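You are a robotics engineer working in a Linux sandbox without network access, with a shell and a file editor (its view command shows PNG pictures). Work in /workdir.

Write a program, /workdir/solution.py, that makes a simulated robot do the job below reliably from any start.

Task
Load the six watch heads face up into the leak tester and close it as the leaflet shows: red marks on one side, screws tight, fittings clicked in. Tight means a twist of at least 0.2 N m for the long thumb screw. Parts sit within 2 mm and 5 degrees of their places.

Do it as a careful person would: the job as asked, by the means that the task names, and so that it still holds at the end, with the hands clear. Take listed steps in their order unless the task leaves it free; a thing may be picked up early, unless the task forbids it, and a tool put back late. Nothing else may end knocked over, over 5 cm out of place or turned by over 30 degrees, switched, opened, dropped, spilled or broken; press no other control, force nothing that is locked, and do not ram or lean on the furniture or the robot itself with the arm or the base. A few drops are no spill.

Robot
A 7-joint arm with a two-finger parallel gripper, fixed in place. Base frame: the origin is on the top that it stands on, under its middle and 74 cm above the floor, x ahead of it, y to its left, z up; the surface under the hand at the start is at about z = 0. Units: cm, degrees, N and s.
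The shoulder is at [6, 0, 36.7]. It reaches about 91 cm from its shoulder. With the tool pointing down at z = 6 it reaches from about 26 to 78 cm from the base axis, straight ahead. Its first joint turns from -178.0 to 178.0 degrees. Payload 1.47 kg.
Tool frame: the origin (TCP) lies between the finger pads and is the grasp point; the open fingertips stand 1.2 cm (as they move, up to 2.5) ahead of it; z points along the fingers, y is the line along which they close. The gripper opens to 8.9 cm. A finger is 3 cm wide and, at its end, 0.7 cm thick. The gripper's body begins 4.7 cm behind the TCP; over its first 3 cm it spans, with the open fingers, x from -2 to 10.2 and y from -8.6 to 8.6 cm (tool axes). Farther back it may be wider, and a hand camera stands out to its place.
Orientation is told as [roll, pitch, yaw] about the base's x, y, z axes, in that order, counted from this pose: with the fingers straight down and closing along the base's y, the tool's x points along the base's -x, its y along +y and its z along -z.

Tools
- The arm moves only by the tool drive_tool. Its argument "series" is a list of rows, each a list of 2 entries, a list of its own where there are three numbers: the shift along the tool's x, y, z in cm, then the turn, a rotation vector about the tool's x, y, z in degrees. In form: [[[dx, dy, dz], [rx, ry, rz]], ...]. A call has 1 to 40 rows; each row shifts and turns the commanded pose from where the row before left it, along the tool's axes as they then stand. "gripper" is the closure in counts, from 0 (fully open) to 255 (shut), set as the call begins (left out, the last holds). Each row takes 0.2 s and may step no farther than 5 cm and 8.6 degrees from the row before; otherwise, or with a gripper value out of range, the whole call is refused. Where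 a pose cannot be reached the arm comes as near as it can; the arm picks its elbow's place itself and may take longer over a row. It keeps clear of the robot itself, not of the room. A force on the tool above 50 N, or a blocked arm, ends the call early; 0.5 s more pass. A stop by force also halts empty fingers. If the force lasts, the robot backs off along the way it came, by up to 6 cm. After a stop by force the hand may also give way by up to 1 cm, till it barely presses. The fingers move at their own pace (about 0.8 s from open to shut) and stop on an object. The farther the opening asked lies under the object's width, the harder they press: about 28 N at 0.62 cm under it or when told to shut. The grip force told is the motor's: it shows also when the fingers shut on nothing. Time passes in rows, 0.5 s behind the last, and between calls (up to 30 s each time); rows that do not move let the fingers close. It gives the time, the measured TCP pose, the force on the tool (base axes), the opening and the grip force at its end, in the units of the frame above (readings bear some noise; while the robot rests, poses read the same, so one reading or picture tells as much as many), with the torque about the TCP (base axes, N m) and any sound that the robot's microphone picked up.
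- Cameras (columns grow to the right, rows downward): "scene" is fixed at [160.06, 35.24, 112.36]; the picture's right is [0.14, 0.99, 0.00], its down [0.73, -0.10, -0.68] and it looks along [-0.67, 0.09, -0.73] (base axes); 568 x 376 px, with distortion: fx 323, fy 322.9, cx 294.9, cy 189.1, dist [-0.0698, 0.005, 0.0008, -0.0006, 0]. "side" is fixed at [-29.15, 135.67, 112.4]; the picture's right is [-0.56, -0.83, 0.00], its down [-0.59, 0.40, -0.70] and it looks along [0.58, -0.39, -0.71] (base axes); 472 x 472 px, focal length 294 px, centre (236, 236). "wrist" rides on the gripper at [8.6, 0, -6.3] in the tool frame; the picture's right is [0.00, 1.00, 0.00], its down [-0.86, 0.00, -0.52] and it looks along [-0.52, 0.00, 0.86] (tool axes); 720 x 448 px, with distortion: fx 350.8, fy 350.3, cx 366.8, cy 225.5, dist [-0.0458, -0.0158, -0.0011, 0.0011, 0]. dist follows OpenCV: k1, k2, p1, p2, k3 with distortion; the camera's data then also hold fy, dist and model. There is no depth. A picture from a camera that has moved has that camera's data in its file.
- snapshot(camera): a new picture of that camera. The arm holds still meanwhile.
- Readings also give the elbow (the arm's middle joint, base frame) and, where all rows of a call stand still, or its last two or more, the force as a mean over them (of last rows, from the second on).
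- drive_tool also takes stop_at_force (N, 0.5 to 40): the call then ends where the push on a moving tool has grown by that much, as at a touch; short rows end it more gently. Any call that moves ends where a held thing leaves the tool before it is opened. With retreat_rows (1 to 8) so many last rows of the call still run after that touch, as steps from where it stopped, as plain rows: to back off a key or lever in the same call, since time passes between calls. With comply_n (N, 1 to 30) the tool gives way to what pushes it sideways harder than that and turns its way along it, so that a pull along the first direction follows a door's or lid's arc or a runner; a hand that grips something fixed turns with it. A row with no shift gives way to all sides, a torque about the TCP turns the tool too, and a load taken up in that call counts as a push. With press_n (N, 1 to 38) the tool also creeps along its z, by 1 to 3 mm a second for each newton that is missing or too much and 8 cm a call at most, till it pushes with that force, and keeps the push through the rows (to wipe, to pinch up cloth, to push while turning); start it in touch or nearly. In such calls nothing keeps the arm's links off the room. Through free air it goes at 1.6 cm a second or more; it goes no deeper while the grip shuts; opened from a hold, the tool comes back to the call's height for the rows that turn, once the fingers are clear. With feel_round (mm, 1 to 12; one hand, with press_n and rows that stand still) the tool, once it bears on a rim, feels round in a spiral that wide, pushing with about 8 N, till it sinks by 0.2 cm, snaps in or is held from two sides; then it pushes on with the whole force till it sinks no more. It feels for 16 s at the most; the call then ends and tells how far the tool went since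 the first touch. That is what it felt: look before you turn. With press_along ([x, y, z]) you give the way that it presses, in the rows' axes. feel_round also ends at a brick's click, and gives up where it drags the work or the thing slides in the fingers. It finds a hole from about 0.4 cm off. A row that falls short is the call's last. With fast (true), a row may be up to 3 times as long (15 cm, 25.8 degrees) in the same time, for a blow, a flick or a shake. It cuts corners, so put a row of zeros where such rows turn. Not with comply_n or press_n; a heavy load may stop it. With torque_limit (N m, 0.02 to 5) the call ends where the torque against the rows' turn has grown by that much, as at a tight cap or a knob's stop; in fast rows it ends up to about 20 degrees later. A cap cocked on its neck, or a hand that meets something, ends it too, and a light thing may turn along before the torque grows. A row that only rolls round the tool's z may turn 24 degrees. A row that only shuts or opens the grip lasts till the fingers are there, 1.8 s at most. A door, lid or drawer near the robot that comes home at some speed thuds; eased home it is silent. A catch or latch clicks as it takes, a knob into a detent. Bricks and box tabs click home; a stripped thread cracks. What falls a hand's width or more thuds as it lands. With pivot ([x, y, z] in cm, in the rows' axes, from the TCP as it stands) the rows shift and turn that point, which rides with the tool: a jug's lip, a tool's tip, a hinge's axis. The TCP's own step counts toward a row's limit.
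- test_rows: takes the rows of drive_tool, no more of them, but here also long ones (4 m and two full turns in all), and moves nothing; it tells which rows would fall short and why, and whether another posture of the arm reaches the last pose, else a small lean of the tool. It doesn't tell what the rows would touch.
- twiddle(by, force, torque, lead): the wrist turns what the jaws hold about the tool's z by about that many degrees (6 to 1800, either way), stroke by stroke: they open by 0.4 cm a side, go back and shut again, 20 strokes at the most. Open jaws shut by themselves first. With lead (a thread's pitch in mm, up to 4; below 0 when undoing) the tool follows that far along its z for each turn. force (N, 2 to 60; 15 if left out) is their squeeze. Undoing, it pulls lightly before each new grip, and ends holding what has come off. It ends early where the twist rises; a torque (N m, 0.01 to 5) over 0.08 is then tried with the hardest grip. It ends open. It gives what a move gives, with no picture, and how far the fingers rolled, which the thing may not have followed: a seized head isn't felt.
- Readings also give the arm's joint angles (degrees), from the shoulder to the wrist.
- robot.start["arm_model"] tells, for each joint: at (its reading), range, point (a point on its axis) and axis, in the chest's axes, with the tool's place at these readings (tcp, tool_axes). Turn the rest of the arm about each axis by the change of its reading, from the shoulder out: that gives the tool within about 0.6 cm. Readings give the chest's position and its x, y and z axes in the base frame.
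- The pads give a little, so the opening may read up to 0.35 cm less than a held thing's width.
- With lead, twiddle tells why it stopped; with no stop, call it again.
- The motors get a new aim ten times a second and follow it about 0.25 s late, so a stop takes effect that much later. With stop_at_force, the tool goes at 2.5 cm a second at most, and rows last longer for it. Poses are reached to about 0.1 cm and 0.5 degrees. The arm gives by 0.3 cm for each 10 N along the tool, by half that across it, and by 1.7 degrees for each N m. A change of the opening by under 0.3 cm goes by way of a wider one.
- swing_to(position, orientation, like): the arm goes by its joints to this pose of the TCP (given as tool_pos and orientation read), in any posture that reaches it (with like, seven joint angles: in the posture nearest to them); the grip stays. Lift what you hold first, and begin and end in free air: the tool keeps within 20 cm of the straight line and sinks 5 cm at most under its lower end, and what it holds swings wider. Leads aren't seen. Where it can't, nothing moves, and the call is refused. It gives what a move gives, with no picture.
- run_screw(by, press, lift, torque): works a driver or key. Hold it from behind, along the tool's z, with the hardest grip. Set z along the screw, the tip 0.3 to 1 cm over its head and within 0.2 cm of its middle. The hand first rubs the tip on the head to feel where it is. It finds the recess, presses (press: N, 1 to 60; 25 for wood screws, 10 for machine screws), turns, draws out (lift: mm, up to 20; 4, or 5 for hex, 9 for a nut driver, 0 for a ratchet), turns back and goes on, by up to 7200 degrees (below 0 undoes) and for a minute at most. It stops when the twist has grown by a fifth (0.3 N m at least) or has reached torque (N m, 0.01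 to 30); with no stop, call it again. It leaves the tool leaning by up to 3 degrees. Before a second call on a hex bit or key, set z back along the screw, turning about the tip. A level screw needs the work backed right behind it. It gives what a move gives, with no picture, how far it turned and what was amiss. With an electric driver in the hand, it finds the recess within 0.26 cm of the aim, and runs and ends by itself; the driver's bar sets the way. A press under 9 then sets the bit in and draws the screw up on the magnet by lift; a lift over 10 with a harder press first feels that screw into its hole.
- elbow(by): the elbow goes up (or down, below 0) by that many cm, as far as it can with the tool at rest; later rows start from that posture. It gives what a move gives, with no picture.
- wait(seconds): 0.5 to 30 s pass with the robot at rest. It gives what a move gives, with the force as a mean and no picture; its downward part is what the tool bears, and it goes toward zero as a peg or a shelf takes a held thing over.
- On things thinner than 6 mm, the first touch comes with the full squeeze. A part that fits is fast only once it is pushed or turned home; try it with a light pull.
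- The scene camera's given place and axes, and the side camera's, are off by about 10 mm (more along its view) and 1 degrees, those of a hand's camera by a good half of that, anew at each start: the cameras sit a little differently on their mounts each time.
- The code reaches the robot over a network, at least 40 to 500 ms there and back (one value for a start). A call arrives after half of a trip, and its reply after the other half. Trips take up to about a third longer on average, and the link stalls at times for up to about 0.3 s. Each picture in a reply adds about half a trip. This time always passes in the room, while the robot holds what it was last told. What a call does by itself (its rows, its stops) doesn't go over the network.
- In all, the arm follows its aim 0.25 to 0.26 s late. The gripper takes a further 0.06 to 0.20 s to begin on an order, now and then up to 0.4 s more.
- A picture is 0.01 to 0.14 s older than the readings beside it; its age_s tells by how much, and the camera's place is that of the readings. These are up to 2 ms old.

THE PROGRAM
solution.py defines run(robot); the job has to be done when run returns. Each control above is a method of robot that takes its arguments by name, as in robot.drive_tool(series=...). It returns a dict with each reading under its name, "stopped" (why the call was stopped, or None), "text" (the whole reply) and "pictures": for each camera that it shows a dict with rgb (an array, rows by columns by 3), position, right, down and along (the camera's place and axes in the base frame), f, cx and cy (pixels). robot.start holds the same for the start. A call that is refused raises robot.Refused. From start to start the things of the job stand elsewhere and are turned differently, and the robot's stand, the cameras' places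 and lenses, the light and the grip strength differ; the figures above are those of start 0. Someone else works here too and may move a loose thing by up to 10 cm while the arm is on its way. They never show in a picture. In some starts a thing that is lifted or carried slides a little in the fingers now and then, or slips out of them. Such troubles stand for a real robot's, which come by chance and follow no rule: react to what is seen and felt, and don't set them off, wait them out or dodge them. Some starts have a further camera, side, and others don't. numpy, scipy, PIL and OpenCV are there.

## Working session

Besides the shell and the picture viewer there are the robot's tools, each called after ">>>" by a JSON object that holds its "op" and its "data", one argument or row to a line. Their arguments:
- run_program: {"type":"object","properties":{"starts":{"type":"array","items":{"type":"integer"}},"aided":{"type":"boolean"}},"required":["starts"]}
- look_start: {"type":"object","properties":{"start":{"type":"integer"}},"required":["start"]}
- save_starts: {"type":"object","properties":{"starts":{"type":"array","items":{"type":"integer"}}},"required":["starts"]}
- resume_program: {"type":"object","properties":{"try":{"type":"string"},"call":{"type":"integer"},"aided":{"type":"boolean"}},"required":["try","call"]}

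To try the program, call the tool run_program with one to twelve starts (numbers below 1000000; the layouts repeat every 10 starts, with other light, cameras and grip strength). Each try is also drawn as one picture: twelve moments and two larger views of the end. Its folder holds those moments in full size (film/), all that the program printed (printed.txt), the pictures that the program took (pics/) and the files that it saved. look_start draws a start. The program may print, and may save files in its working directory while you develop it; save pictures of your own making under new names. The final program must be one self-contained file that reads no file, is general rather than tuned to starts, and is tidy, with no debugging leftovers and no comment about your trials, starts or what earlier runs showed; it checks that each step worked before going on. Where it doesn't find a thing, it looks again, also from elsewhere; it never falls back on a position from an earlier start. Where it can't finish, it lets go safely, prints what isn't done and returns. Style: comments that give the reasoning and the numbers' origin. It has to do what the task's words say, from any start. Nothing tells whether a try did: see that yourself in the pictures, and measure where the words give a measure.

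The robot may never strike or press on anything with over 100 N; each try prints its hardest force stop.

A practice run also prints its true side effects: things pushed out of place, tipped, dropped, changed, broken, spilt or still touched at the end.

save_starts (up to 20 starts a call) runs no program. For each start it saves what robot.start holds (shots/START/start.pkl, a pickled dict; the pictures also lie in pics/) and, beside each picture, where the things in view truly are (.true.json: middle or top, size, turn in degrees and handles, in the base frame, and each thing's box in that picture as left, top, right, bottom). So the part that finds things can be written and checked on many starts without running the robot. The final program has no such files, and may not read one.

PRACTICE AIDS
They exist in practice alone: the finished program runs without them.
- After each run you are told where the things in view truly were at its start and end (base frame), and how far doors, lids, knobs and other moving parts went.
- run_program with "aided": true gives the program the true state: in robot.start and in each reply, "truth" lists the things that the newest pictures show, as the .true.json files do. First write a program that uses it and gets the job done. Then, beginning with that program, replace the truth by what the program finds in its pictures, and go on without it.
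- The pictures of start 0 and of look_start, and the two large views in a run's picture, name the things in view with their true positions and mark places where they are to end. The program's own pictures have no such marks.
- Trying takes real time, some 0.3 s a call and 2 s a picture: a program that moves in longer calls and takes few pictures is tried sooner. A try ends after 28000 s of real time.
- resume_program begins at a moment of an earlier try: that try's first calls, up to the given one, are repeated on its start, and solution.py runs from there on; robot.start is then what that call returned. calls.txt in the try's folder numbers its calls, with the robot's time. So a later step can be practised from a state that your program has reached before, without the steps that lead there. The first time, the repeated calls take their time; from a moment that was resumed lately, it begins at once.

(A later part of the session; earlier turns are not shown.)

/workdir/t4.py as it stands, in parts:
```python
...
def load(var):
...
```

>>> {"op": "run_program", "data": {
  "starts": [110,111,112,113,114,115,116,117,118,119]
}}

```text
start 110: the program ran to its end; ended at 1473 s after 532 calls; force stops 0; side effects: none; picture: runs/040_start110/film.png
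truly, at the start (base frame, cm): round watch rack middle [86.5, 3.1, 1.8], turned 178.0 degrees; round watch rack middle [72.1, 3.6, 1.8], turned 178.0 degrees; clear chamber tube middle [70.5, -10.9, 3.1], turned 178.0 degrees; blue chamber lid middle [86.1, -11.5, 2.2], turned 178.0 degrees; sealed watch head middle [35.6, 5.9, 1.5], turned -109.0 degrees; sealed watch head middle [28.1, 5.8, 1.5], turned -86.0 degrees; sealed watch head middle [20.6, 5.7, 1.5], turned -63.0 degrees; sealed watch head middle [35.7, -1.1, 1.5], turned -40.0 degrees; sealed watch head middle [28.2, -1.2, 1.5], turned -17.0 degrees; sealed watch head middle [20.7, -1.3, 1.5], turned 6.0 degrees; long thumb screw middle [36.7, -15.8, 4.4], turned -179.0 degrees; long thumb screw middle [31.1, -15.9, 4.4], turned -179.0 degrees; long thumb screw middle [25.5, -16.0, 4.4], turned -179.0 degrees; pressure gauge middle [28.3, -8.9, 2.4], turned -179.0 degrees; red bleed valve middle [35.8, -8.8, 2.3], turned -179.0 degrees; black hand pump middle [20.8, -9.0, 4.8], turned -179.0 degrees
truly, at the end (base frame, cm): round watch rack middle [51.0, -9.0, 4.2], turned 180.0 degrees; round watch rack middle [51.0, -9.0, 2.4], turned 180.0 degrees; clear chamber tube middle [51.0, -9.0, 3.7], turned 126.0 degrees; blue chamber lid middle [51.0, -9.0, 7.2], turned 180.0 degrees; sealed watch head middle [50.9, -11.8, 2.0], turned -180.0 degrees; long thumb screw middle [45.6, -14.4, 5.2], turned -163.0 degrees; long thumb screw middle [56.4, -3.6, 5.2], turned 137.0 degrees; long thumb screw middle [45.6, -3.6, 5.2], turned -171.0 degrees; long thumb screw middle [56.4, -14.4, 5.2], turned -172.0 degrees; pressure gauge middle [51.0, -9.0, 9.5], turned -150.0 degrees; red bleed valve middle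 [55.1, -8.9, 8.9], turned -121.0 degrees; black hand pump middle [47.0, -8.9, 11.4], turned -159.0 degrees; leak tester base middle [51.0, -9.0, 1.2], turned 180.0 degrees; fittings board middle [28.2, -4.5, 3.2], turned -179.0 degrees; leak tester leaflet middle [64.7, -38.2, 13.3], turned 175.0 degrees; chamber parts board middle [79.0, -4.4, 0.3], turned 178.0 degrees
The leak tester is loaded and closed.

start 111: the program ran to its end; ended at 1583 s after 558 calls; force stops 0; side effects: none; picture: runs/040_start111/film.png
truly, at the start (base frame, cm): round watch rack middle [-1.4, -47.3, 1.8], turned -6.0 degrees; round watch rack middle [12.9, -48.7, 1.8], turned -6.0 degrees; clear chamber tube middle [15.4, -34.3, 3.1], turned -6.0 degrees; blue chamber lid middle [-0.1, -32.8, 2.2], turned -6.0 degrees; sealed watch head middle [51.6, -51.1, 1.5], turned 67.0 degrees; sealed watch head middle [59.1, -51.5, 1.5], turned 90.0 degrees; sealed watch head middle [66.6, -51.8, 1.5], turned 113.0 degrees; sealed watch head middle [51.9, -44.1, 1.5], turned 136.0 degrees; sealed watch head middle [59.4, -44.5, 1.5], turned 159.0 degrees; sealed watch head middle [66.9, -44.8, 1.5], turned -178.0 degrees; long thumb screw middle [51.8, -29.4, 4.4], turned -3.0 degrees; long thumb screw middle [57.4, -29.6, 4.4], turned -3.0 degrees; long thumb screw middle [63.0, -29.9, 4.4], turned -3.0 degrees; long thumb screw middle [68.6, -30.2, 4.4], turned -3.0 degrees; pressure gauge middle [59.8, -36.8, 2.4], turned -3.0 degrees; red bleed valve middle [52.3, -36.4, 2.3], turned -3.0 degrees
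truly, at the end (base frame, cm): round watch rack middle [33.9, -35.9, 4.2], turned 1.0 degrees; round watch rack middle [33.9, -36.0, 2.4], turned 1.0 degrees; clear chamber tube middle [34.0, -36.0, 3.7], turned 6.0 degrees; blue chamber lid middle [34.0, -36.1, 7.2], turned 0.0 degrees; sealed watch head middle [36.4, -37.3, 2.0], turned 98.0 degrees; sealed watch head middle [31.6, -37.4, 3.8], turned 31.0 degrees; sealed watch head middle [33.8, -33.0, 3.8], turned -135.0 degrees; sealed watch head middle [31.5, -37.4, 2.0], turned 57.0 degrees; sealed watch head middle [33.9, -33.0, 2.0], turned 109.0 degrees; sealed watch head middle [36.4, -37.4, 3.8], turned 173.0 degrees; long thumb screw middle [39.3, -30.6, 5.2], turned -10.0 degrees; long thumb screw middle [28.5, -41.4, 5.2], turned -92.0 degrees; long thumb screw middle [39.3, -41.4, 5.2], turned -61.0 degrees; long thumb screw middle [28.5, -30.6, 5.2], turned -43.0 degrees; pressure gauge middle [34.0, -36.1, 9.5], turned 7.0 degrees; red bleed valve middle [30.0, -36.1, 8.8], turned -53.0 degrees
The leak tester is loaded and closed.

start 112: the program ran to its end; ended at 1023 s after 399 calls; force stops 0; side effects: none; picture: runs/040_start112/film.png
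truly, at the start (base frame, cm): round watch rack middle [0.7, -46.5, 1.8], turned 1.0 degrees; round watch rack middle [15.1, -46.3, 1.8], turned 1.0 degrees; clear chamber tube middle [15.9, -31.7, 3.1], turned 1.0 degrees; blue chamber lid middle [0.3, -31.9, 2.2], turned 1.0 degrees; sealed watch head middle [51.7, -50.8, 1.5], turned 68.0 degrees; sealed watch head middle [59.2, -51.1, 1.5], turned 91.0 degrees; sealed watch head middle [66.7, -51.4, 1.5], turned 114.0 degrees; sealed watch head middle [52.0, -43.8, 1.5], turned 137.0 degrees; sealed watch head middle [59.5, -44.1, 1.5], turned 160.0 degrees; sealed watch head middle [67.0, -44.4, 1.5], turned -177.0 degrees; long thumb screw middle [51.8, -29.0, 4.4], turned -2.0 degrees; long thumb screw middle [57.4, -29.3, 4.4], turned -2.0 degrees; long thumb screw middle [63.0, -29.5, 4.4], turned -2.0 degrees; long thumb screw middle [68.6, -29.8, 4.4], turned -2.0 degrees; pressure gauge middle [59.9, -36.4, 2.4], turned -2.0 degrees; red bleed valve middle [52.4, -36.1, 2.3], turned -2.0 degrees
truly, at the end (base frame, cm): round watch rack middle [33.9, -36.0, 4.2], turned 0.0 degrees; round watch rack middle [34.0, -36.0, 2.4], turned 0.0 degrees; clear chamber tube middle [15.9, -31.7, 3.1], turned 1.0 degrees; blue chamber lid middle [0.3, -31.9, 2.2], turned 1.0 degrees; sealed watch head middle [31.4, -37.5, 2.0], turned 8.0 degrees; sealed watch head middle [33.9, -33.2, 3.8], turned 61.0 degrees; sealed watch head middle [29.7, -47.8, 0.5], turned -154.0 degrees; sealed watch head middle [33.9, -33.2, 2.0], turned 117.0 degrees; sealed watch head middle [36.4, -37.5, 2.0], turned 169.0 degrees; sealed watch head middle [31.4, -37.5, 3.8], turned 62.0 degrees; long thumb screw middle [51.8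, -29.0, 4.4], turned -2.0 degrees; long thumb screw middle [57.4, -29.3, 4.4], turned -2.0 degrees; long thumb screw middle [63.0, -29.5, 4.4], turned -2.0 degrees; long thumb screw middle [68.6, -29.8, 4.4], turned -2.0 degrees; pressure gauge middle [59.9, -36.4, 2.4], turned -2.0 degrees; red bleed valve middle [52.4, -36.1, 2.3], turned -2.0 degrees
Stopped: the watch head keeps getting away.
Not done: the upper rack and its three heads; the tube; the lid; putting in the screws; tightening the screws; the pump; the bleed valve; the gauge.

start 113: the program ran to its end; ended at 1697 s after 536 calls; force stops 0; side effects: none; picture: runs/040_start113/film.png
truly, at the start (base frame, cm): round watch rack middle [86.7, 3.6, 1.8], turned 179.0 degrees; round watch rack middle [72.3, 3.9, 1.8], turned 179.0 degrees; clear chamber tube middle [71.0, -10.6, 3.1], turned 179.0 degrees; blue chamber lid middle [86.6, -11.0, 2.2], turned 179.0 degrees; sealed watch head middle [35.0, 5.2, 1.5], turned -110.0 degrees; sealed watch head middle [27.5, 5.2, 1.5], turned -87.0 degrees; sealed watch head middle [20.0, 5.2, 1.5], turned -64.0 degrees; sealed watch head middle [35.0, -1.8, 1.5], turned -41.0 degrees; sealed watch head middle [27.5, -1.8, 1.5], turned -18.0 degrees; sealed watch head middle [20.0, -1.8, 1.5], turned 5.0 degrees; long thumb screw middle [35.9, -16.5, 4.4], turned -180.0 degrees; long thumb screw middle [30.3, -16.5, 4.4], turned -180.0 degrees; long thumb screw middle [24.7, -16.5, 4.4], turned -180.0 degrees; pressure gauge middle [27.5, -9.5, 2.4], turned -180.0 degrees; red bleed valve middle [35.0, -9.5, 2.3], turned -180.0 degrees; black hand pump middle [20.0, -9.5, 4.8], turned -180.0 degrees
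truly, at the end (base frame, cm): round watch rack middle [51.0, -9.0, 4.2], turned 180.0 degrees; round watch rack middle [51.0, -9.0, 2.4], turned -180.0 degrees; clear chamber tube middle [51.0, -8.9, 3.7], turned 179.0 degrees; blue chamber lid middle [51.0, -9.0, 7.2], turned -180.0 degrees; sealed watch head middle [51.0, -11.8, 2.0], turned -99.0 degrees; sealed watch head middle [48.5, -7.5, 3.8], turned -98.0 degrees; sealed watch head middle [53.4, -7.5, 3.8], turned -74.0 degrees; sealed watch head middle [48.6, -7.6, 2.0], turned -51.0 degrees; sealed watch head middle [53.5, -7.6, 2.0], turned 12.0 degrees; sealed watch head middle [51.0, -11.8, 3.8], turned -75.0 degrees; long thumb screw middle [45.6, -14.4, 5.2], turned -165.0 degrees; long thumb screw middle [56.4, -3.6, 5.2], turned 136.0 degrees; long thumb screw middle [45.6, -3.6, 5.2], turned 180.0 degrees; long thumb screw middle [56.4, -14.4, 5.2], turned -173.0 degrees; pressure gauge middle [51.0, -9.0, 9.5], turned -139.0 degrees; red bleed valve middle [55.0, -9.0, 8.8], turned -121.0 degrees
The leak tester is loaded and closed.

start 114: the program ran to its end; ended at 1541 s after 584 calls; force stops 0; side effects: none; picture: runs/040_start114/film.png
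truly, at the start (base frame, cm): round watch rack middle [87.1, 0.7, 1.8], turned 179.0 degrees; round watch rack middle [72.7, 0.8, 1.8], turned 179.0 degrees; clear chamber tube middle [71.6, -13.8, 3.1], turned 179.0 degrees; blue chamber lid middle [87.2, -13.9, 2.2], turned 179.0 degrees; sealed watch head middle [35.4, 6.2, 1.5], turned -114.0 degrees; sealed watch head middle [27.9, 6.7, 1.5], turned -91.0 degrees; sealed watch head middle [20.4, 7.2, 1.5], turned -68.0 degrees; sealed watch head middle [34.9, -0.8, 1.5], turned -45.0 degrees; sealed watch head middle [27.4, -0.3, 1.5], turned -22.0 degrees; sealed watch head middle [19.9, 0.2, 1.5], turned 1.0 degrees; long thumb screw middle [34.9, -15.5, 4.4], turned 176.0 degrees; long thumb screw middle [29.3, -15.1, 4.4], turned 176.0 degrees; long thumb screw middle [23.7, -14.8, 4.4], turned 176.0 degrees; long thumb screw middle [18.1, -14.4, 4.4], turned 176.0 degrees; pressure gauge middle [26.9, -8.0, 2.4], turned 176.0 degrees; red bleed valve middle [34.4, -8.4, 2.3], turned 176.0 degrees
truly, at the end (base frame, cm): round watch rack middle [51.0, -9.0, 4.2], turned 180.0 degrees; round watch rack middle [51.0, -9.1, 2.4], turned 180.0 degrees; clear chamber tube middle [51.0, -9.0, 3.7], turned -171.0 degrees; blue chamber lid middle [51.0, -9.1, 7.2], turned -180.0 degrees; long thumb screw middle [45.6, -14.4, 5.2], turned -169.0 degrees; long thumb screw middle [56.4, -3.6, 5.2], turned 138.0 degrees; long thumb screw middle [45.6, -3.6, 5.2], turned 179.0 degrees; pressure gauge middle [26.9, -8.0, 2.4], turned 176.0 degrees; black hand pump middle [19.0, -5.0, 1.7], turned 73.0 degrees; fittings board middle [27.2, -3.5, 3.2], turned 176.0 degrees; yellow lead middle [6.8, -17.7, 0.2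]; yellow plug middle [9.1, -29.3, 0.5], turned -180.0 degrees; black lead middle [-3.2, -17.7, 0.2]; yellow plug middle [4.5, -29.4, 0.5], turned 180.0 degrees; black plug middle [-0.9, -29.5, 0.6], turned -180.0 degrees; leak tester base middle [51.0, -9.0, 1.2], turned -180.0 degrees
Stopped: the hand pump does not click in.
Not done: the pump; the bleed valve; the gauge.

start 115: the program ran to its end; ended at 1715 s after 570 calls; force stops 0; side effects: none; picture: runs/040_start115/film.png
truly, at the start (base frame, cm): round watch rack middle [45.8, -61.4, 1.8], turned 93.0 degrees; round watch rack middle [45.1, -47.0, 1.8], turned 93.0 degrees; clear chamber tube middle [30.5, -46.7, 3.1], turned 93.0 degrees; blue chamber lid middle [31.2, -62.3, 2.2], turned 93.0 degrees; sealed watch head middle [51.8, -8.9, 1.5], turned 162.0 degrees; sealed watch head middle [51.5, -1.4, 1.5], turned -175.0 degrees; sealed watch head middle [51.2, 6.0, 1.5], turned -152.0 degrees; sealed watch head middle [44.8, -9.2, 1.5], turned -129.0 degrees; sealed watch head middle [44.5, -1.7, 1.5], turned -106.0 degrees; sealed watch head middle [44.2, 5.8, 1.5], turned -83.0 degrees; long thumb screw middle [30.2, -10.8, 4.4], turned 92.0 degrees; long thumb screw middle [29.9, -5.2, 4.4], turned 92.0 degrees; long thumb screw middle [29.7, 0.4, 4.4], turned 92.0 degrees; long thumb screw middle [29.4, 6.0, 4.4], turned 92.0 degrees; pressure gauge middle [36.8, -2.1, 2.4], turned 92.0 degrees; red bleed valve middle [37.1, -9.6, 2.3], turned 92.0 degrees
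truly, at the end (base frame, cm): round watch rack middle [36.0, -26.0, 4.2], turned 89.0 degrees; round watch rack middle [36.0, -26.0, 2.4], turned 89.0 degrees; clear chamber tube middle [36.0, -26.0, 3.7], turned 133.0 degrees; blue chamber lid middle [36.0, -26.0, 7.2], turned 90.0 degrees; sealed watch head middle [37.3, -28.5, 2.0], turned 141.0 degrees; sealed watch head middle [33.2, -26.1, 3.8], turned -116.0 degrees; sealed watch head middle [37.5, -23.6, 3.8], turned 77.0 degrees; sealed watch head middle [33.1, -25.9, 2.0], turned -149.0 degrees; sealed watch head middle [37.4, -23.5, 2.0], turned -55.0 degrees; sealed watch head middle [37.3, -28.5, 3.8], turned -124.0 degrees; long thumb screw middle [30.6, -20.6, 5.2], turned 86.0 degrees; long thumb screw middle [41.3, -31.4, 5.2], turned -16.0 degrees; long thumb screw middle [41.4, -20.6, 5.2], turned 25.0 degrees; long thumb screw middle [30.5, -31.4, 5.2], turned -10.0 degrees; pressure gauge middle [36.0, -26.0, 9.5], turned 23.0 degrees; red bleed valve middle [36.0, -30.0, 8.8], turned 34.0 degrees
The leak tester is loaded and closed.

start 116: the program ran to its end; ended at 855 s after 381 calls; force stops 0; side effects: none; picture: runs/040_start116/film.png
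truly, at the start (base frame, cm): round watch rack middle [84.9, 1.5, 1.8], turned -178.0 degrees; round watch rack middle [70.5, 1.0, 1.8], turned -178.0 degrees; clear chamber tube middle [70.0, -13.6, 3.1], turned -178.0 degrees; blue chamber lid middle [85.6, -13.1, 2.2], turned -178.0 degrees; sealed watch head middle [35.0, 5.2, 1.5], turned -110.0 degrees; sealed watch head middle [27.5, 5.2, 1.5], turned -87.0 degrees; sealed watch head middle [20.0, 5.2, 1.5], turned -64.0 degrees; sealed watch head middle [35.0, -1.8, 1.5], turned -41.0 degrees; sealed watch head middle [27.5, -1.8, 1.5], turned -18.0 degrees; sealed watch head middle [20.0, -1.8, 1.5], turned 5.0 degrees; long thumb screw middle [35.9, -16.5, 4.4], turned -180.0 degrees; long thumb screw middle [24.7, -16.5, 4.4], turned -180.0 degrees; long thumb screw middle [19.1, -16.5, 4.4], turned -180.0 degrees; pressure gauge middle [27.5, -9.5, 2.4], turned -180.0 degrees; red bleed valve middle [35.0, -9.5, 2.3], turned -180.0 degrees; black hand pump middle [20.0, -9.5, 4.8], turned -180.0 degrees
truly, at the end (base frame, cm): round watch rack middle [51.0, -9.1, 4.2], turned 179.0 degrees; round watch rack middle [51.0, -9.0, 2.4], turned 179.0 degrees; clear chamber tube middle [51.0, -9.0, 3.7], turned -171.0 degrees; blue chamber lid middle [51.0, -9.0, 7.2], turned 179.0 degrees; sealed watch head middle [50.9, -12.0, 2.0], turned 179.0 degrees; sealed watch head middle [48.5, -7.5, 2.0], turned -46.0 degrees; long thumb screw middle [45.6, -14.4, 5.8], turned -171.0 degrees; long thumb screw middle [56.4, -3.6, 5.8], turned -149.0 degrees; long thumb screw middle [45.6, -3.6, 5.8], turned -154.0 degrees; long thumb screw middle [54.5, -28.1, 0.9], turned -120.0 degrees; pressure gauge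 middle [27.5, -9.5, 2.4], turned 180.0 degrees; red bleed valve middle [35.0, -9.5, 2.3], turned 180.0 degrees; black hand pump middle [20.0, -9.5, 4.8], turned 180.0 degrees; leak tester leaflet middle [50.6, -39.6, 13.3], turned 166.0 degrees; leak tester base middle [51.0, -9.0, 1.2], turned 180.0 degrees; fittings board middle [27.5, -5.0, 3.2], turned 180.0 degrees
Stopped: a thumb screw is nowhere to be seen.
Not done: putting in the screws; tightening the screws; the pump; the bleed valve; the gauge.

start 117: the program ran to its end; ended at 1479 s after 567 calls; force stops 0; side effects: none; picture: runs/040_start117/film.png
truly, at the start (base frame, cm): round watch rack middle [76.0, -9.8, 1.8], turned 139.0 degrees; round watch rack middle [65.1, -0.4, 1.8], turned 139.0 degrees; clear chamber tube middle [54.8, -10.8, 3.1], turned 139.0 degrees; blue chamber lid middle [66.6, -21.0, 2.2], turned 139.0 degrees; sealed watch head middle [40.7, 31.8, 1.5], turned -155.0 degrees; sealed watch head middle [35.4, 37.1, 1.5], turned -132.0 degrees; sealed watch head middle [30.1, 42.4, 1.5], turned -109.0 degrees; sealed watch head middle [35.7, 26.9, 1.5], turned -86.0 degrees; sealed watch head middle [30.4, 32.2, 1.5], turned -63.0 degrees; sealed watch head middle [25.1, 37.5, 1.5], turned -40.0 degrees; long thumb screw middle [26.0, 15.8, 4.4], turned 135.0 degrees; long thumb screw middle [22.0, 19.8, 4.4], turned 135.0 degrees; long thumb screw middle [18.0, 23.8, 4.4], turned 135.0 degrees; long thumb screw middle [14.1, 27.7, 4.4], turned 135.0 degrees; pressure gauge middle [25.0, 26.7, 2.4], turned 135.0 degrees; red bleed valve middle [30.3, 21.4, 2.3], turned 135.0 degrees
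truly, at the end (base frame, cm): round watch rack middle [43.9, 7.0, 4.2], turned 135.0 degrees; round watch rack middle [43.8, 7.0, 2.4], turned 135.0 degrees; clear chamber tube middle [43.9, 7.1, 3.7], turned 175.0 degrees; blue chamber lid middle [43.8, 7.1, 7.2], turned 134.0 degrees; sealed watch head middle [43.1, 9.9, 3.8], turned 133.0 degrees; long thumb screw middle [36.2, 7.1, 5.2], turned 113.0 degrees; long thumb screw middle [51.4, 7.0, 5.2], turned 15.0 degrees; long thumb screw middle [43.8, 14.7, 5.2], turned 76.0 degrees; long thumb screw middle [43.7, -0.6, 5.2], turned 24.0 degrees; pressure gauge middle [43.8, 7.1, 9.5], turned 68.0 degrees; red bleed valve middle [46.6, 4.2, 8.8], turned 61.0 degrees; black hand pump middle [41.0, 10.0, 11.4], turned 69.0 degrees; leak tester base middle [43.8, 7.1, 1.2], turned 135.0 degrees; leak tester leaflet middle [31.4, -22.5, 13.3], turned 150.0 degrees; fittings board middle [28.0, 29.9, 3.2], turned 135.0 degrees; chamber parts board middle [65.5, -11.0, 0.3], turned 139.0 degrees
The leak tester is loaded and closed.

start 118: the program ran to its end; ended at 1598 s after 542 calls; force stops 0; side effects: none; picture: runs/040_start118/film.png
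truly, at the start (base frame, cm): round watch rack middle [86.4, 3.3, 1.8], turned -179.0 degrees; round watch rack middle [72.0, 3.1, 1.8], turned -179.0 degrees; clear chamber tube middle [71.2, -11.5, 3.1], turned -179.0 degrees; blue chamber lid middle [86.8, -11.3, 2.2], turned -179.0 degrees; sealed watch head middle [34.1, 6.5, 1.5], turned -105.0 degrees; sealed watch head middle [26.6, 5.9, 1.5], turned -82.0 degrees; sealed watch head middle [19.2, 5.3, 1.5], turned -59.0 degrees; sealed watch head middle [34.7, -0.4, 1.5], turned -36.0 degrees; sealed watch head middle [27.2, -1.1, 1.5], turned -13.0 degrees; sealed watch head middle [19.7, -1.7, 1.5], turned 10.0 degrees; long thumb screw middle [36.8, -15.0, 4.4], turned -175.0 degrees; long thumb screw middle [31.2, -15.5, 4.4], turned -175.0 degrees; long thumb screw middle [25.6, -15.9, 4.4], turned -175.0 degrees; long thumb screw middle [20.1, -16.4, 4.4], turned -175.0 degrees; pressure gauge middle [27.9, -8.7, 2.4], turned -175.0 degrees; red bleed valve middle [35.3, -8.1, 2.3], turned -175.0 degrees
truly, at the end (base frame, cm): round watch rack middle [51.0, -9.1, 4.2], turned 180.0 degrees; round watch rack middle [51.0, -9.1, 2.4], turned 180.0 degrees; clear chamber tube middle [51.0, -9.0, 3.7], turned -170.0 degrees; blue chamber lid middle [51.0, -9.1, 7.2], turned 180.0 degrees; sealed watch head middle [48.5, -7.7, 3.8], turned -102.0 degrees; long thumb screw middle [45.6, -14.4, 5.2], turned -178.0 degrees; long thumb screw middle [56.4, -3.6, 5.2], turned 150.0 degrees; long thumb screw middle [45.6, -3.6, 5.2], turned -174.0 degrees; long thumb screw middle [56.4, -14.4, 5.2], turned -178.0 degrees; pressure gauge middle [51.0, -9.1, 9.5], turned -146.0 degrees; red bleed valve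 middle [55.0, -9.1, 8.9], turned -117.0 degrees; black hand pump middle [47.0, -9.0, 11.4], turned -156.0 degrees; leak tester base middle [51.0, -9.0, 1.2], turned 180.0 degrees; leak tester leaflet middle [41.7, -38.9, 13.3], turned 179.0 degrees; fittings board middle [27.5, -4.3, 3.2], turned -175.0 degrees; chamber parts board middle [79.3, -4.6, 0.3], turned -179.0 degrees
The leak tester is loaded and closed.

start 119: the program ran to its end; ended at 1459 s after 554 calls; force stops 0; side effects: none; picture: runs/040_start119/film.png
truly, at the start (base frame, cm): round watch rack middle [83.6, 2.0, 1.8], turned -170.0 degrees; round watch rack middle [69.4, -0.6, 1.8], turned -170.0 degrees; clear chamber tube middle [71.0, -15.1, 3.1], turned -170.0 degrees; blue chamber lid middle [86.4, -12.3, 2.2], turned -170.0 degrees; sealed watch head middle [36.1, 6.7, 1.5], turned -110.0 degrees; sealed watch head middle [28.6, 6.7, 1.5], turned -87.0 degrees; sealed watch head middle [21.1, 6.6, 1.5], turned -64.0 degrees; sealed watch head middle [36.2, -0.3, 1.5], turned -41.0 degrees; sealed watch head middle [28.7, -0.3, 1.5], turned -18.0 degrees; sealed watch head middle [21.2, -0.4, 1.5], turned 5.0 degrees; long thumb screw middle [37.1, -15.0, 4.4], turned -180.0 degrees; long thumb screw middle [31.5, -15.0, 4.4], turned -180.0 degrees; pressure gauge middle [28.7, -8.0, 2.4], turned -180.0 degrees; red bleed valve middle [36.2, -8.0, 2.3], turned -180.0 degrees; black hand pump middle [21.2, -8.1, 4.8], turned -180.0 degrees
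truly, at the end (base frame, cm): round watch rack middle [51.1, -9.0, 4.2], turned -180.0 degrees; round watch rack middle [51.0, -9.0, 2.4], turned 180.0 degrees; clear chamber tube middle [50.9, -9.0, 3.7], turned -161.0 degrees; blue chamber lid middle [51.0, -9.0, 7.2], turned 180.0 degrees; sealed watch head middle [51.0, -11.8, 2.0], turned 180.0 degrees; sealed watch head middle [48.5, -7.6, 3.8], turned -106.0 degrees; sealed watch head middle [53.5, -7.5, 3.8], turned -74.0 degrees; sealed watch head middle [48.6, -7.5, 2.0], turned -51.0 degrees; sealed watch head middle [53.6, -7.5, 2.0], turned 12.0 degrees; sealed watch head middle [51.0, -11.9, 3.8], turned -84.0 degrees; long thumb screw middle [45.6, -14.4, 5.2], turned -163.0 degrees; long thumb screw middle [56.4, -3.6, 5.2], turned 138.0 degrees; long thumb screw middle [45.6, -3.6, 5.2], turned -177.0 degrees; long thumb screw middle [56.4, -14.4, 5.2], turned -172.0 degrees; pressure gauge middle [51.0, -9.0, 9.5], turned -160.0 degrees; red bleed valve middle [55.0, -9.0, 8.9], turned -106.0 degrees
The leak tester is loaded and closed.
```

```bash
cd /workdir && cat mk.py && cat fin.py && for s in 112 114 116; do ls runs/040_start$s/pics | wc -l; tail -3 runs/040_start$s/calls.txt; done; ls runs/040_start112/pics | head
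```

```text
import sys,glob,cv2,numpy as np
d=glob.glob('/workdir/runs/'+sys.argv[1]+'*')[0]
fs=sorted(glob.glob(d+'/pics/*_wrist.png'),key=lambda f:int(f.split('/')[-1].split('_')[0]))
a,b=int(sys.argv[2]),int(sys.argv[3]); cols=int(sys.argv[4]) if len(sys.argv)>4 else 3
sc=float(sys.argv[5]) if len(sys.argv)>5 else 0.66
ims=[]
for k,f in enumerate(fs):
    if a<=k<b:
        im=cv2.resize(cv2.imread(f),None,fx=sc,fy=sc,interpolation=cv2.INTER_AREA); cv2.putText(im,f"{k}:{f.split('/')[-1][:-10]}",(5,18),0,0.6,(0,255,0),2); ims.append(im)
while len(ims)%cols: ims.append(ims[0]*0)
cv2.imwrite(sys.argv[6] if len(sys.argv)>6 else '/workdir/v/m.png',np.vstack([np.hstack(ims[i:i+cols]) for i in range(0,len(ims),cols)]))
print(len(fs))
# offline helpers for final-build runs
exec(open('/workdir/dev.py').read())
import json
def fviews(name,mount=None,width=8.87):
    d=glob.glob('/workdir/runs/'+name+'*')[0]
    fs=sorted(glob.glob(d+'/pics/*_wrist.png'),key=lambda f:int(f.split('/')[-1].split('_')[0]))
    mount=np.eye(4) if mount is None else mount
    out=[]
    for f in fs:
        p=json.load(open(f[:-4]+'.json')); p['rgb']=cv2.imread(f)[:,:,::-1]
        out.append(View(p,width,mount))
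    return out
def calib(V,first=2):
    fits=[Fit(BASE.outline,f.frame,[V[first]],BASE.freedoms+HEIGHT) for f in search(BASE,[V[first]],(10,6,3,2))]
    f=max(fits,key=lambda f:f.score).frame; f=raised(f,-f[2,3])
    fit=Fit(BASE.outline,f,V[first:first+6],BASE.freedoms,(30,20,12,6,3,2,2),calibrate=True)
    return fit
164
397 1020.1 s elbow
398 1020.5 s snapshot
399 1022.6 s drive_tool
182
581 1538.0 s drive_tool
582 1539.6 s drive_tool
583 1540.9 s drive_tool
170
379 833.4 s drive_tool
380 833.6 s snapshot
381 855.2 s drive_tool
000_scene.json
000_scene.png
000_side.json
000_side.png
000_wrist.json
000_wrist.png
005_wrist.json
005_wrist.png
008_wrist.json
008_wrist.png
```

View /workdir/runs/040_start112/film.png

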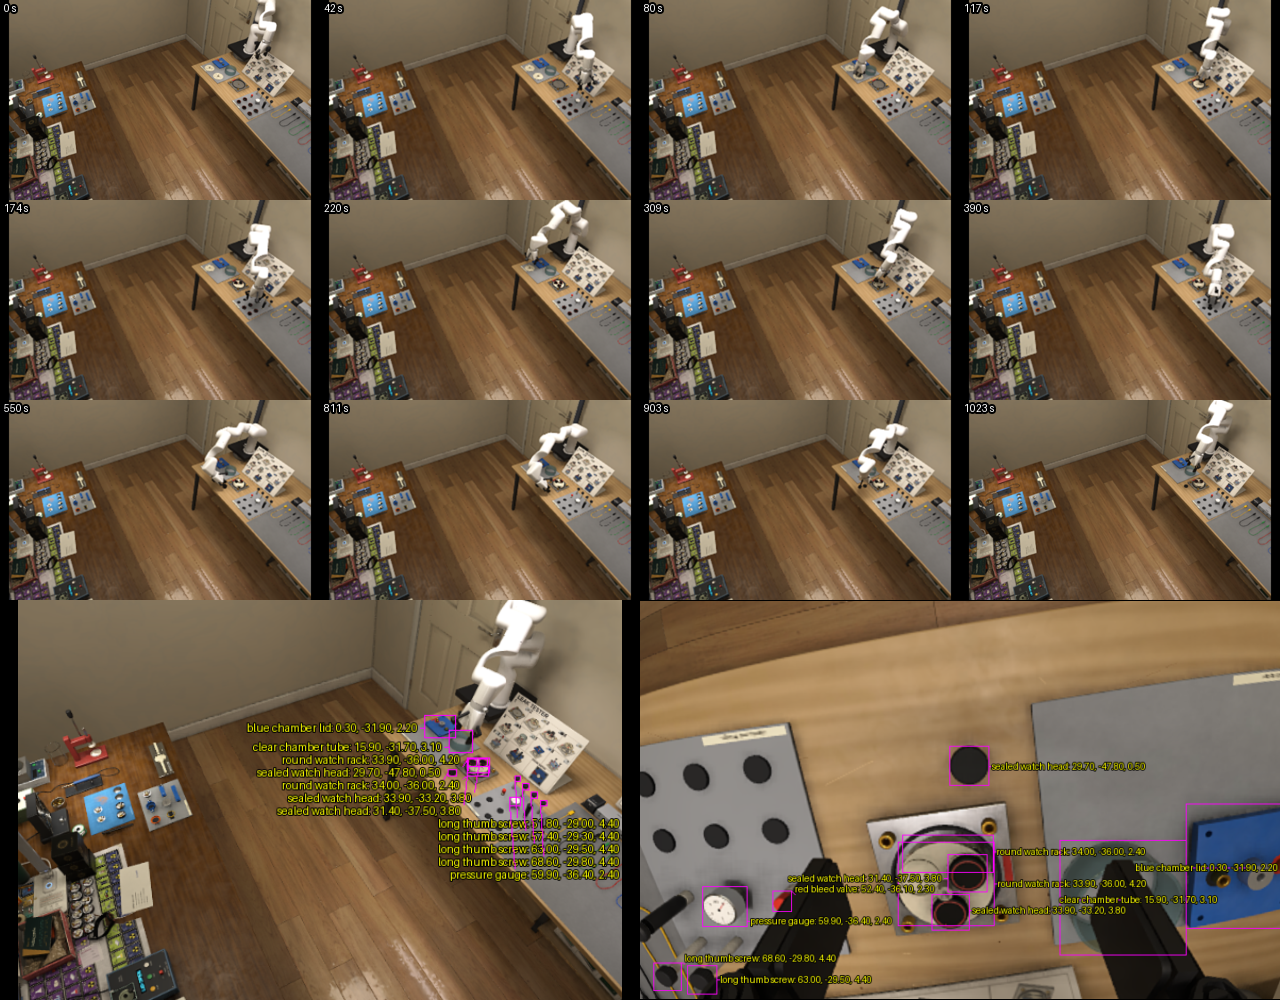

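```bash
cd /workdir && python3 - <<'EOF'
import glob,json,numpy as np
d='runs/040_start112'
fs=sorted(glob.glob(d+'/pics/*_wrist.json'),key=lambda f:int(f.split('/')[-1].split('_')[0]))
for k,f in enumerate(fs):
    p=json.load(open(f))
    if k>40: print(k,f.split('/')[-1][:-11],np.round(p['position'],1),np.round(p['along'],2))
EOF
awk '{printf "%s:%s:%s ", $1,int($2),substr($4,1,4)}' runs/040_start112/calls.txt | cut -c1500-
```

```text
41 250 [ 44.8 -53.1  28.7] [-0.26  0.1  -0.96]
42 253 [ 37.2 -58.   28.8] [ 0.02  0.28 -0.96]
43 256 [ 43.8 -52.3  23.5] [-0.26  0.1  -0.96]
44 259 [ 37.4 -56.3  23.4] [ 0.02  0.27 -0.96]
45 262 [ 40.6 -48.3  19.6] [-0.01 -0.01 -1.  ]
46 278 [ 36.8 -53.8  27.9] [-0.24  0.13 -0.96]
47 281 [ 28.9 -58.   28.1] [ 0.04  0.27 -0.96]
48 283 [ 35.  -52.5  21.8] [-0.24  0.13 -0.96]
49 287 [ 28.8 -55.6  21.7] [ 0.05  0.27 -0.96]
50 290 [ 29.6 -49.7  19.4] [ 0.2   0.26 -0.95]
51 305 [ 36.8 -54.4  28.9] [-0.24  0.14 -0.96]
52 308 [ 28.8 -58.2  29. ] [ 0.05  0.27 -0.96]
53 311 [ 35.  -51.3  21.7] [-0.24  0.13 -0.96]
54 314 [ 28.6 -54.4  21.7] [ 0.05  0.28 -0.96]
55 318 [ 29.5 -48.5  19.5] [ 0.23  0.23 -0.95]
56 332 [ 37.  -54.4  28.9] [-0.24  0.14 -0.96]
57 336 [ 28.9 -58.2  29. ] [ 0.05  0.27 -0.96]
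58 339 [ 34.9 -51.4  21.7] [-0.24  0.14 -0.96]
59 342 [ 28.6 -54.5  21.7] [ 0.05  0.27 -0.96]
60 346 [ 30.1 -49.2  19.5] [ 0.11 -0.22 -0.97]
61 361 [ 45.8 -52.7  29.1] [-0.26  0.1  -0.96]
62 363 [ 38.1 -57.5  29.2] [ 0.01  0.27 -0.96]
63 367 [ 41.7 -53.6  21.9] [-0.26  0.11 -0.96]
64 370 [ 35.7 -57.4  21.8] [ 0.02  0.28 -0.96]
65 373 [ 36.8 -50.4  19.4] [ 0.16  0.18 -0.97]
66 388 [ 44.6 -53.3  29.2] [-0.26  0.1  -0.96]
67 391 [ 37.1 -58.1  28.9] [ 0.01  0.28 -0.96]
68 394 [ 45.  -50.8  21.8] [-0.26  0.1  -0.96]
69 397 [ 39.2 -54.7  21.8] [ 0.    0.28 -0.96]
70 400 [ 39.2 -48.5  19.5] [ 0.2  -0.25 -0.95]
71 415 [ 37.  -54.4  29. ] [-0.24  0.14 -0.96]
72 417 [ 28.9 -58.4  29. ] [ 0.05  0.28 -0.96]
73 420 [ 34.3 -51.8  21.8] [-0.24  0.15 -0.96]
74 423 [ 27.7 -54.6  21.8] [ 0.05  0.27 -0.96]
75 427 [ 28.7 -48.6  19.5] [ 0.2   0.25 -0.95]
76 441 [ 37.  -54.3  29. ] [-0.24  0.14 -0.96]
77 444 [ 28.9 -58.2  28.9] [ 0.05  0.28 -0.96]
78 447 [ 35.2 -50.9  21.8] [-0.24  0.13 -0.96]
79 450 [ 28.6 -53.8  21.9] [ 0.04  0.27 -0.96]
riv 129:238:driv 130:240:driv 131:243:driv 132:244:driv 133:246:driv 134:247:driv 135:249:driv 136:249:snap 137:254:driv 138:255:snap 139:256:driv 140:259:driv 141:261:driv 142:263:driv 143:264:driv 144:268:driv 145:268:snap 146:270:driv 147:271:driv 148:272:driv 149:273:driv 150:276:driv 151:277:driv 152:279:driv 153:280:driv 154:282:driv 155:282:snap 156:288:driv 157:288:snap 158:290:driv 159:292:driv 160:294:driv 161:296:driv 162:298:driv 163:302:driv 164:304:elbo 165:304:snap 166:306:driv 167:307:driv 168:308:driv 169:310:driv 170:312:driv 171:314:driv 172:315:driv 173:317:driv 174:319:driv 175:319:snap 176:324:driv 177:325:snap 178:327:driv 179:329:driv 180:331:driv 181:333:driv 182:335:driv 183:337:driv 184:339:driv 185:341:driv 186:342:driv 187:344:driv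 188:346:driv 189:348:elbo 190:348:snap 191:352:driv 192:353:elbo 193:353:snap 194:369:driv 195:369:snap 196:373:driv 197:374:elbo 198:374:snap 199:387:driv 200:387:snap 201:389:driv 202:391:driv 203:394:driv 204:396:driv 205:397:driv 206:402:driv 207:406:driv 208:407:driv 209:409:driv 210:410:driv 211:412:driv 212:417:driv 213:417:snap 214:421:driv 215:422:elbo 216:422:snap 217:442:driv 218:443:snap 219:446:driv 220:447:elbo 221:448:snap 222:463:driv 223:464:elbo 224:465:snap 225:466:driv 226:469:driv 227:471:driv 228:472:driv 229:474:driv 230:478:driv 231:480:elbo 232:483:driv 233:484:driv 234:486:driv 235:487:driv 236:489:driv 237:492:driv 238:492:snap 239:495:driv 240:497:elbo 241:497:snap 242:516:driv 243:516:snap 244:520:driv 245:521:elbo 246:522:snap 247:543:driv 248:545:elbo 249:545:snap 250:547:driv 251:549:driv 252:552:driv 253:554:driv 254:555:driv 255:560:driv 256:561:elbo 257:565:driv 258:566:driv 259:567:driv 260:569:driv 261:570:driv 262:573:driv 263:573:snap 264:577:driv 265:578:elbo 266:579:snap 267:600:driv 268:600:snap 269:603:driv 270:605:elbo 271:605:snap 272:627:driv 273:629:elbo 274:629:snap 275:631:driv 276:634:driv 277:636:driv 278:637:driv 279:639:driv 280:644:driv 281:645:elbo 282:649:driv 283:650:driv 284:651:driv 285:653:driv 286:654:driv 287:657:driv 288:658:snap 289:661:driv 290:663:elbo 291:663:snap 292:683:driv 293:684:elbo 294:684:snap 295:688:driv 296:689:elbo 297:689:snap 298:711:driv 299:713:elbo 300:713:snap 301:715:driv 302:717:driv 303:720:driv 304:722:driv 305:723:driv 306:728:driv 307:729:elbo 308:733:driv 309:734:driv 310:736:driv 311:737:driv 312:739:driv 313:743:driv 314:744:elbo 315:744:snap 316:748:driv 317:748:snap 318:768:driv 319:770:elbo 320:770:snap 321:774:driv 322:775:elbo 323:775:snap 324:798:driv 325:800:elbo 326:801:snap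 327:802:driv 328:805:driv 329:807:driv 330:809:driv 331:810:driv 332:817:driv 333:819:elbo 334:822:driv 335:823:driv 336:825:driv 337:826:driv 338:828:driv 339:832:driv 340:833:snap 341:836:driv 342:838:elbo 343:838:snap 344:856:driv 345:857:snap 346:860:driv 347:862:elbo 348:862:snap 349:879:driv 350:881:elbo 351:881:snap 352:883:driv 353:885:driv 354:888:driv 355:890:driv 356:891:driv 357:895:driv 358:898:driv 359:900:driv 360:901:driv 361:902:driv 362:904:driv 363:907:driv 364:908:elbo 365:909:snap 366:912:driv 367:913:snap 368:934:driv 369:936:elbo 370:936:snap 371:940:driv 372:941:elbo 373:941:snap 374:961:driv 375:963:elbo 376:963:snap 377:965:driv 378:967:driv 379:970:driv 380:971:driv 381:973:driv 382:977:driv 383:979:elbo 384:982:driv 385:983:driv 386:985:driv 387:986:driv 388:988:driv 389:991:driv 390:991:snap 391:995:driv 392:996:elbo 393:996:snap 394:1014:driv 395:1015:snap 396:1018:driv 397:1020:elbo 398:1020:snap 399:1022:driv 
```

```bash
cd /workdir && python3 mk.py 040_start112 38 58 4 0.5
```

```text
80
```

View /workdir/v/m.png

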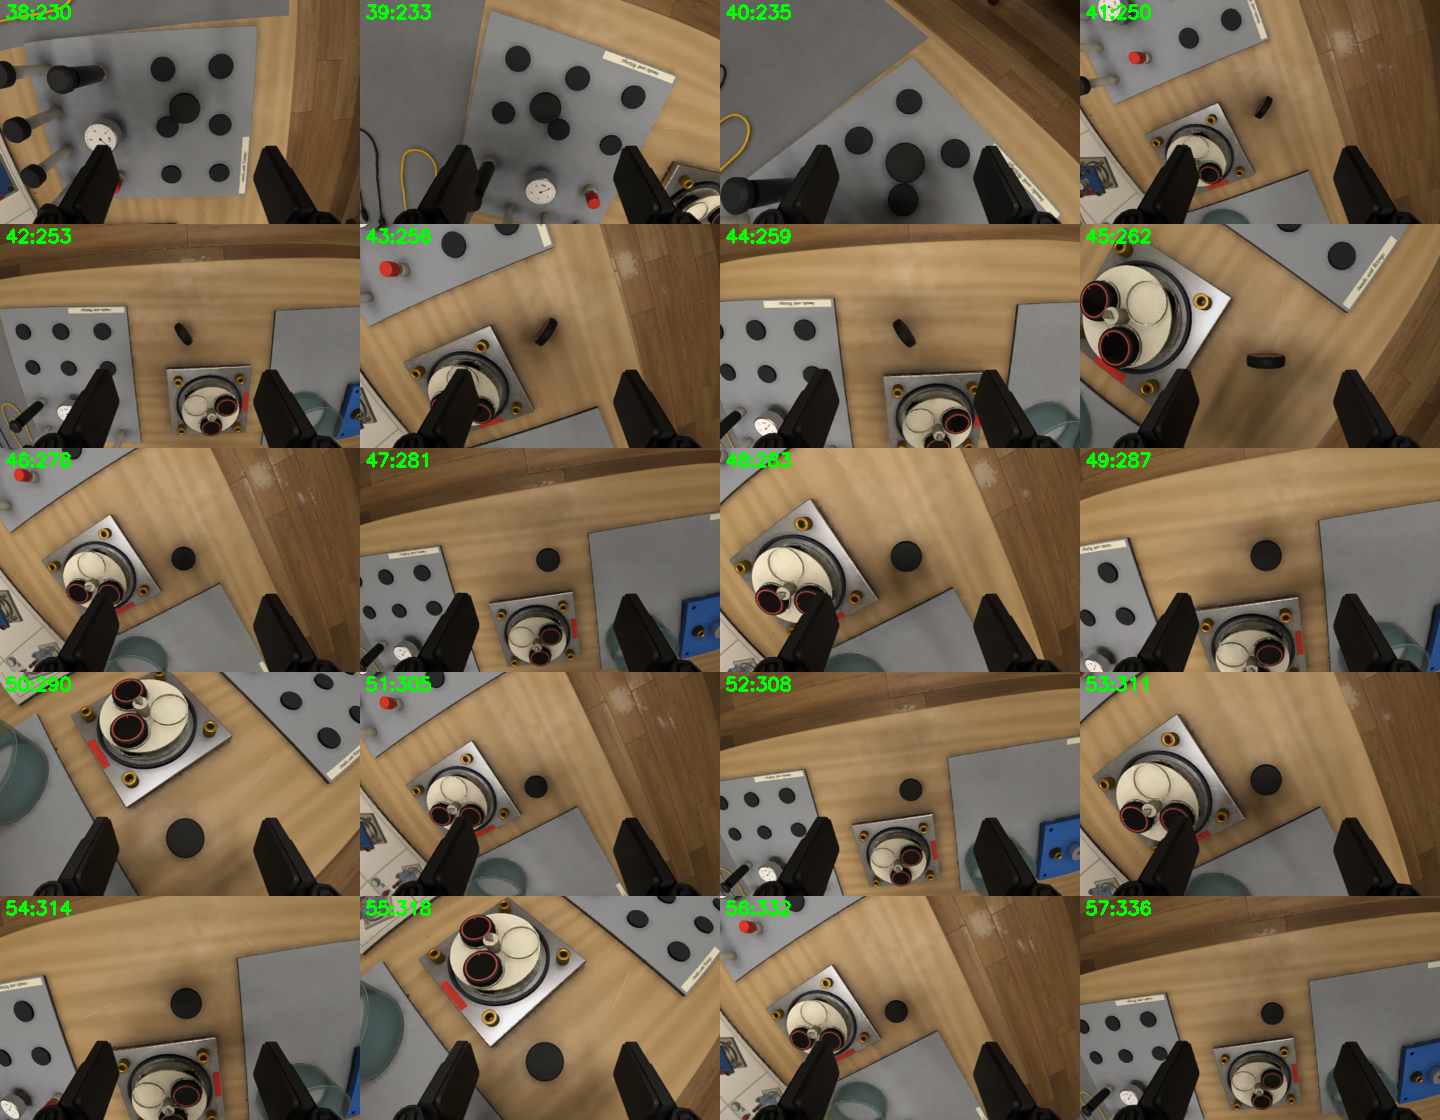

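```bash
cd /workdir && python3 mk.py 040_start114 68 92 4 0.5 v/m1.png; python3 mk.py 040_start116 52 76 4 0.5 v/m2.png
```

```text
89
83
```

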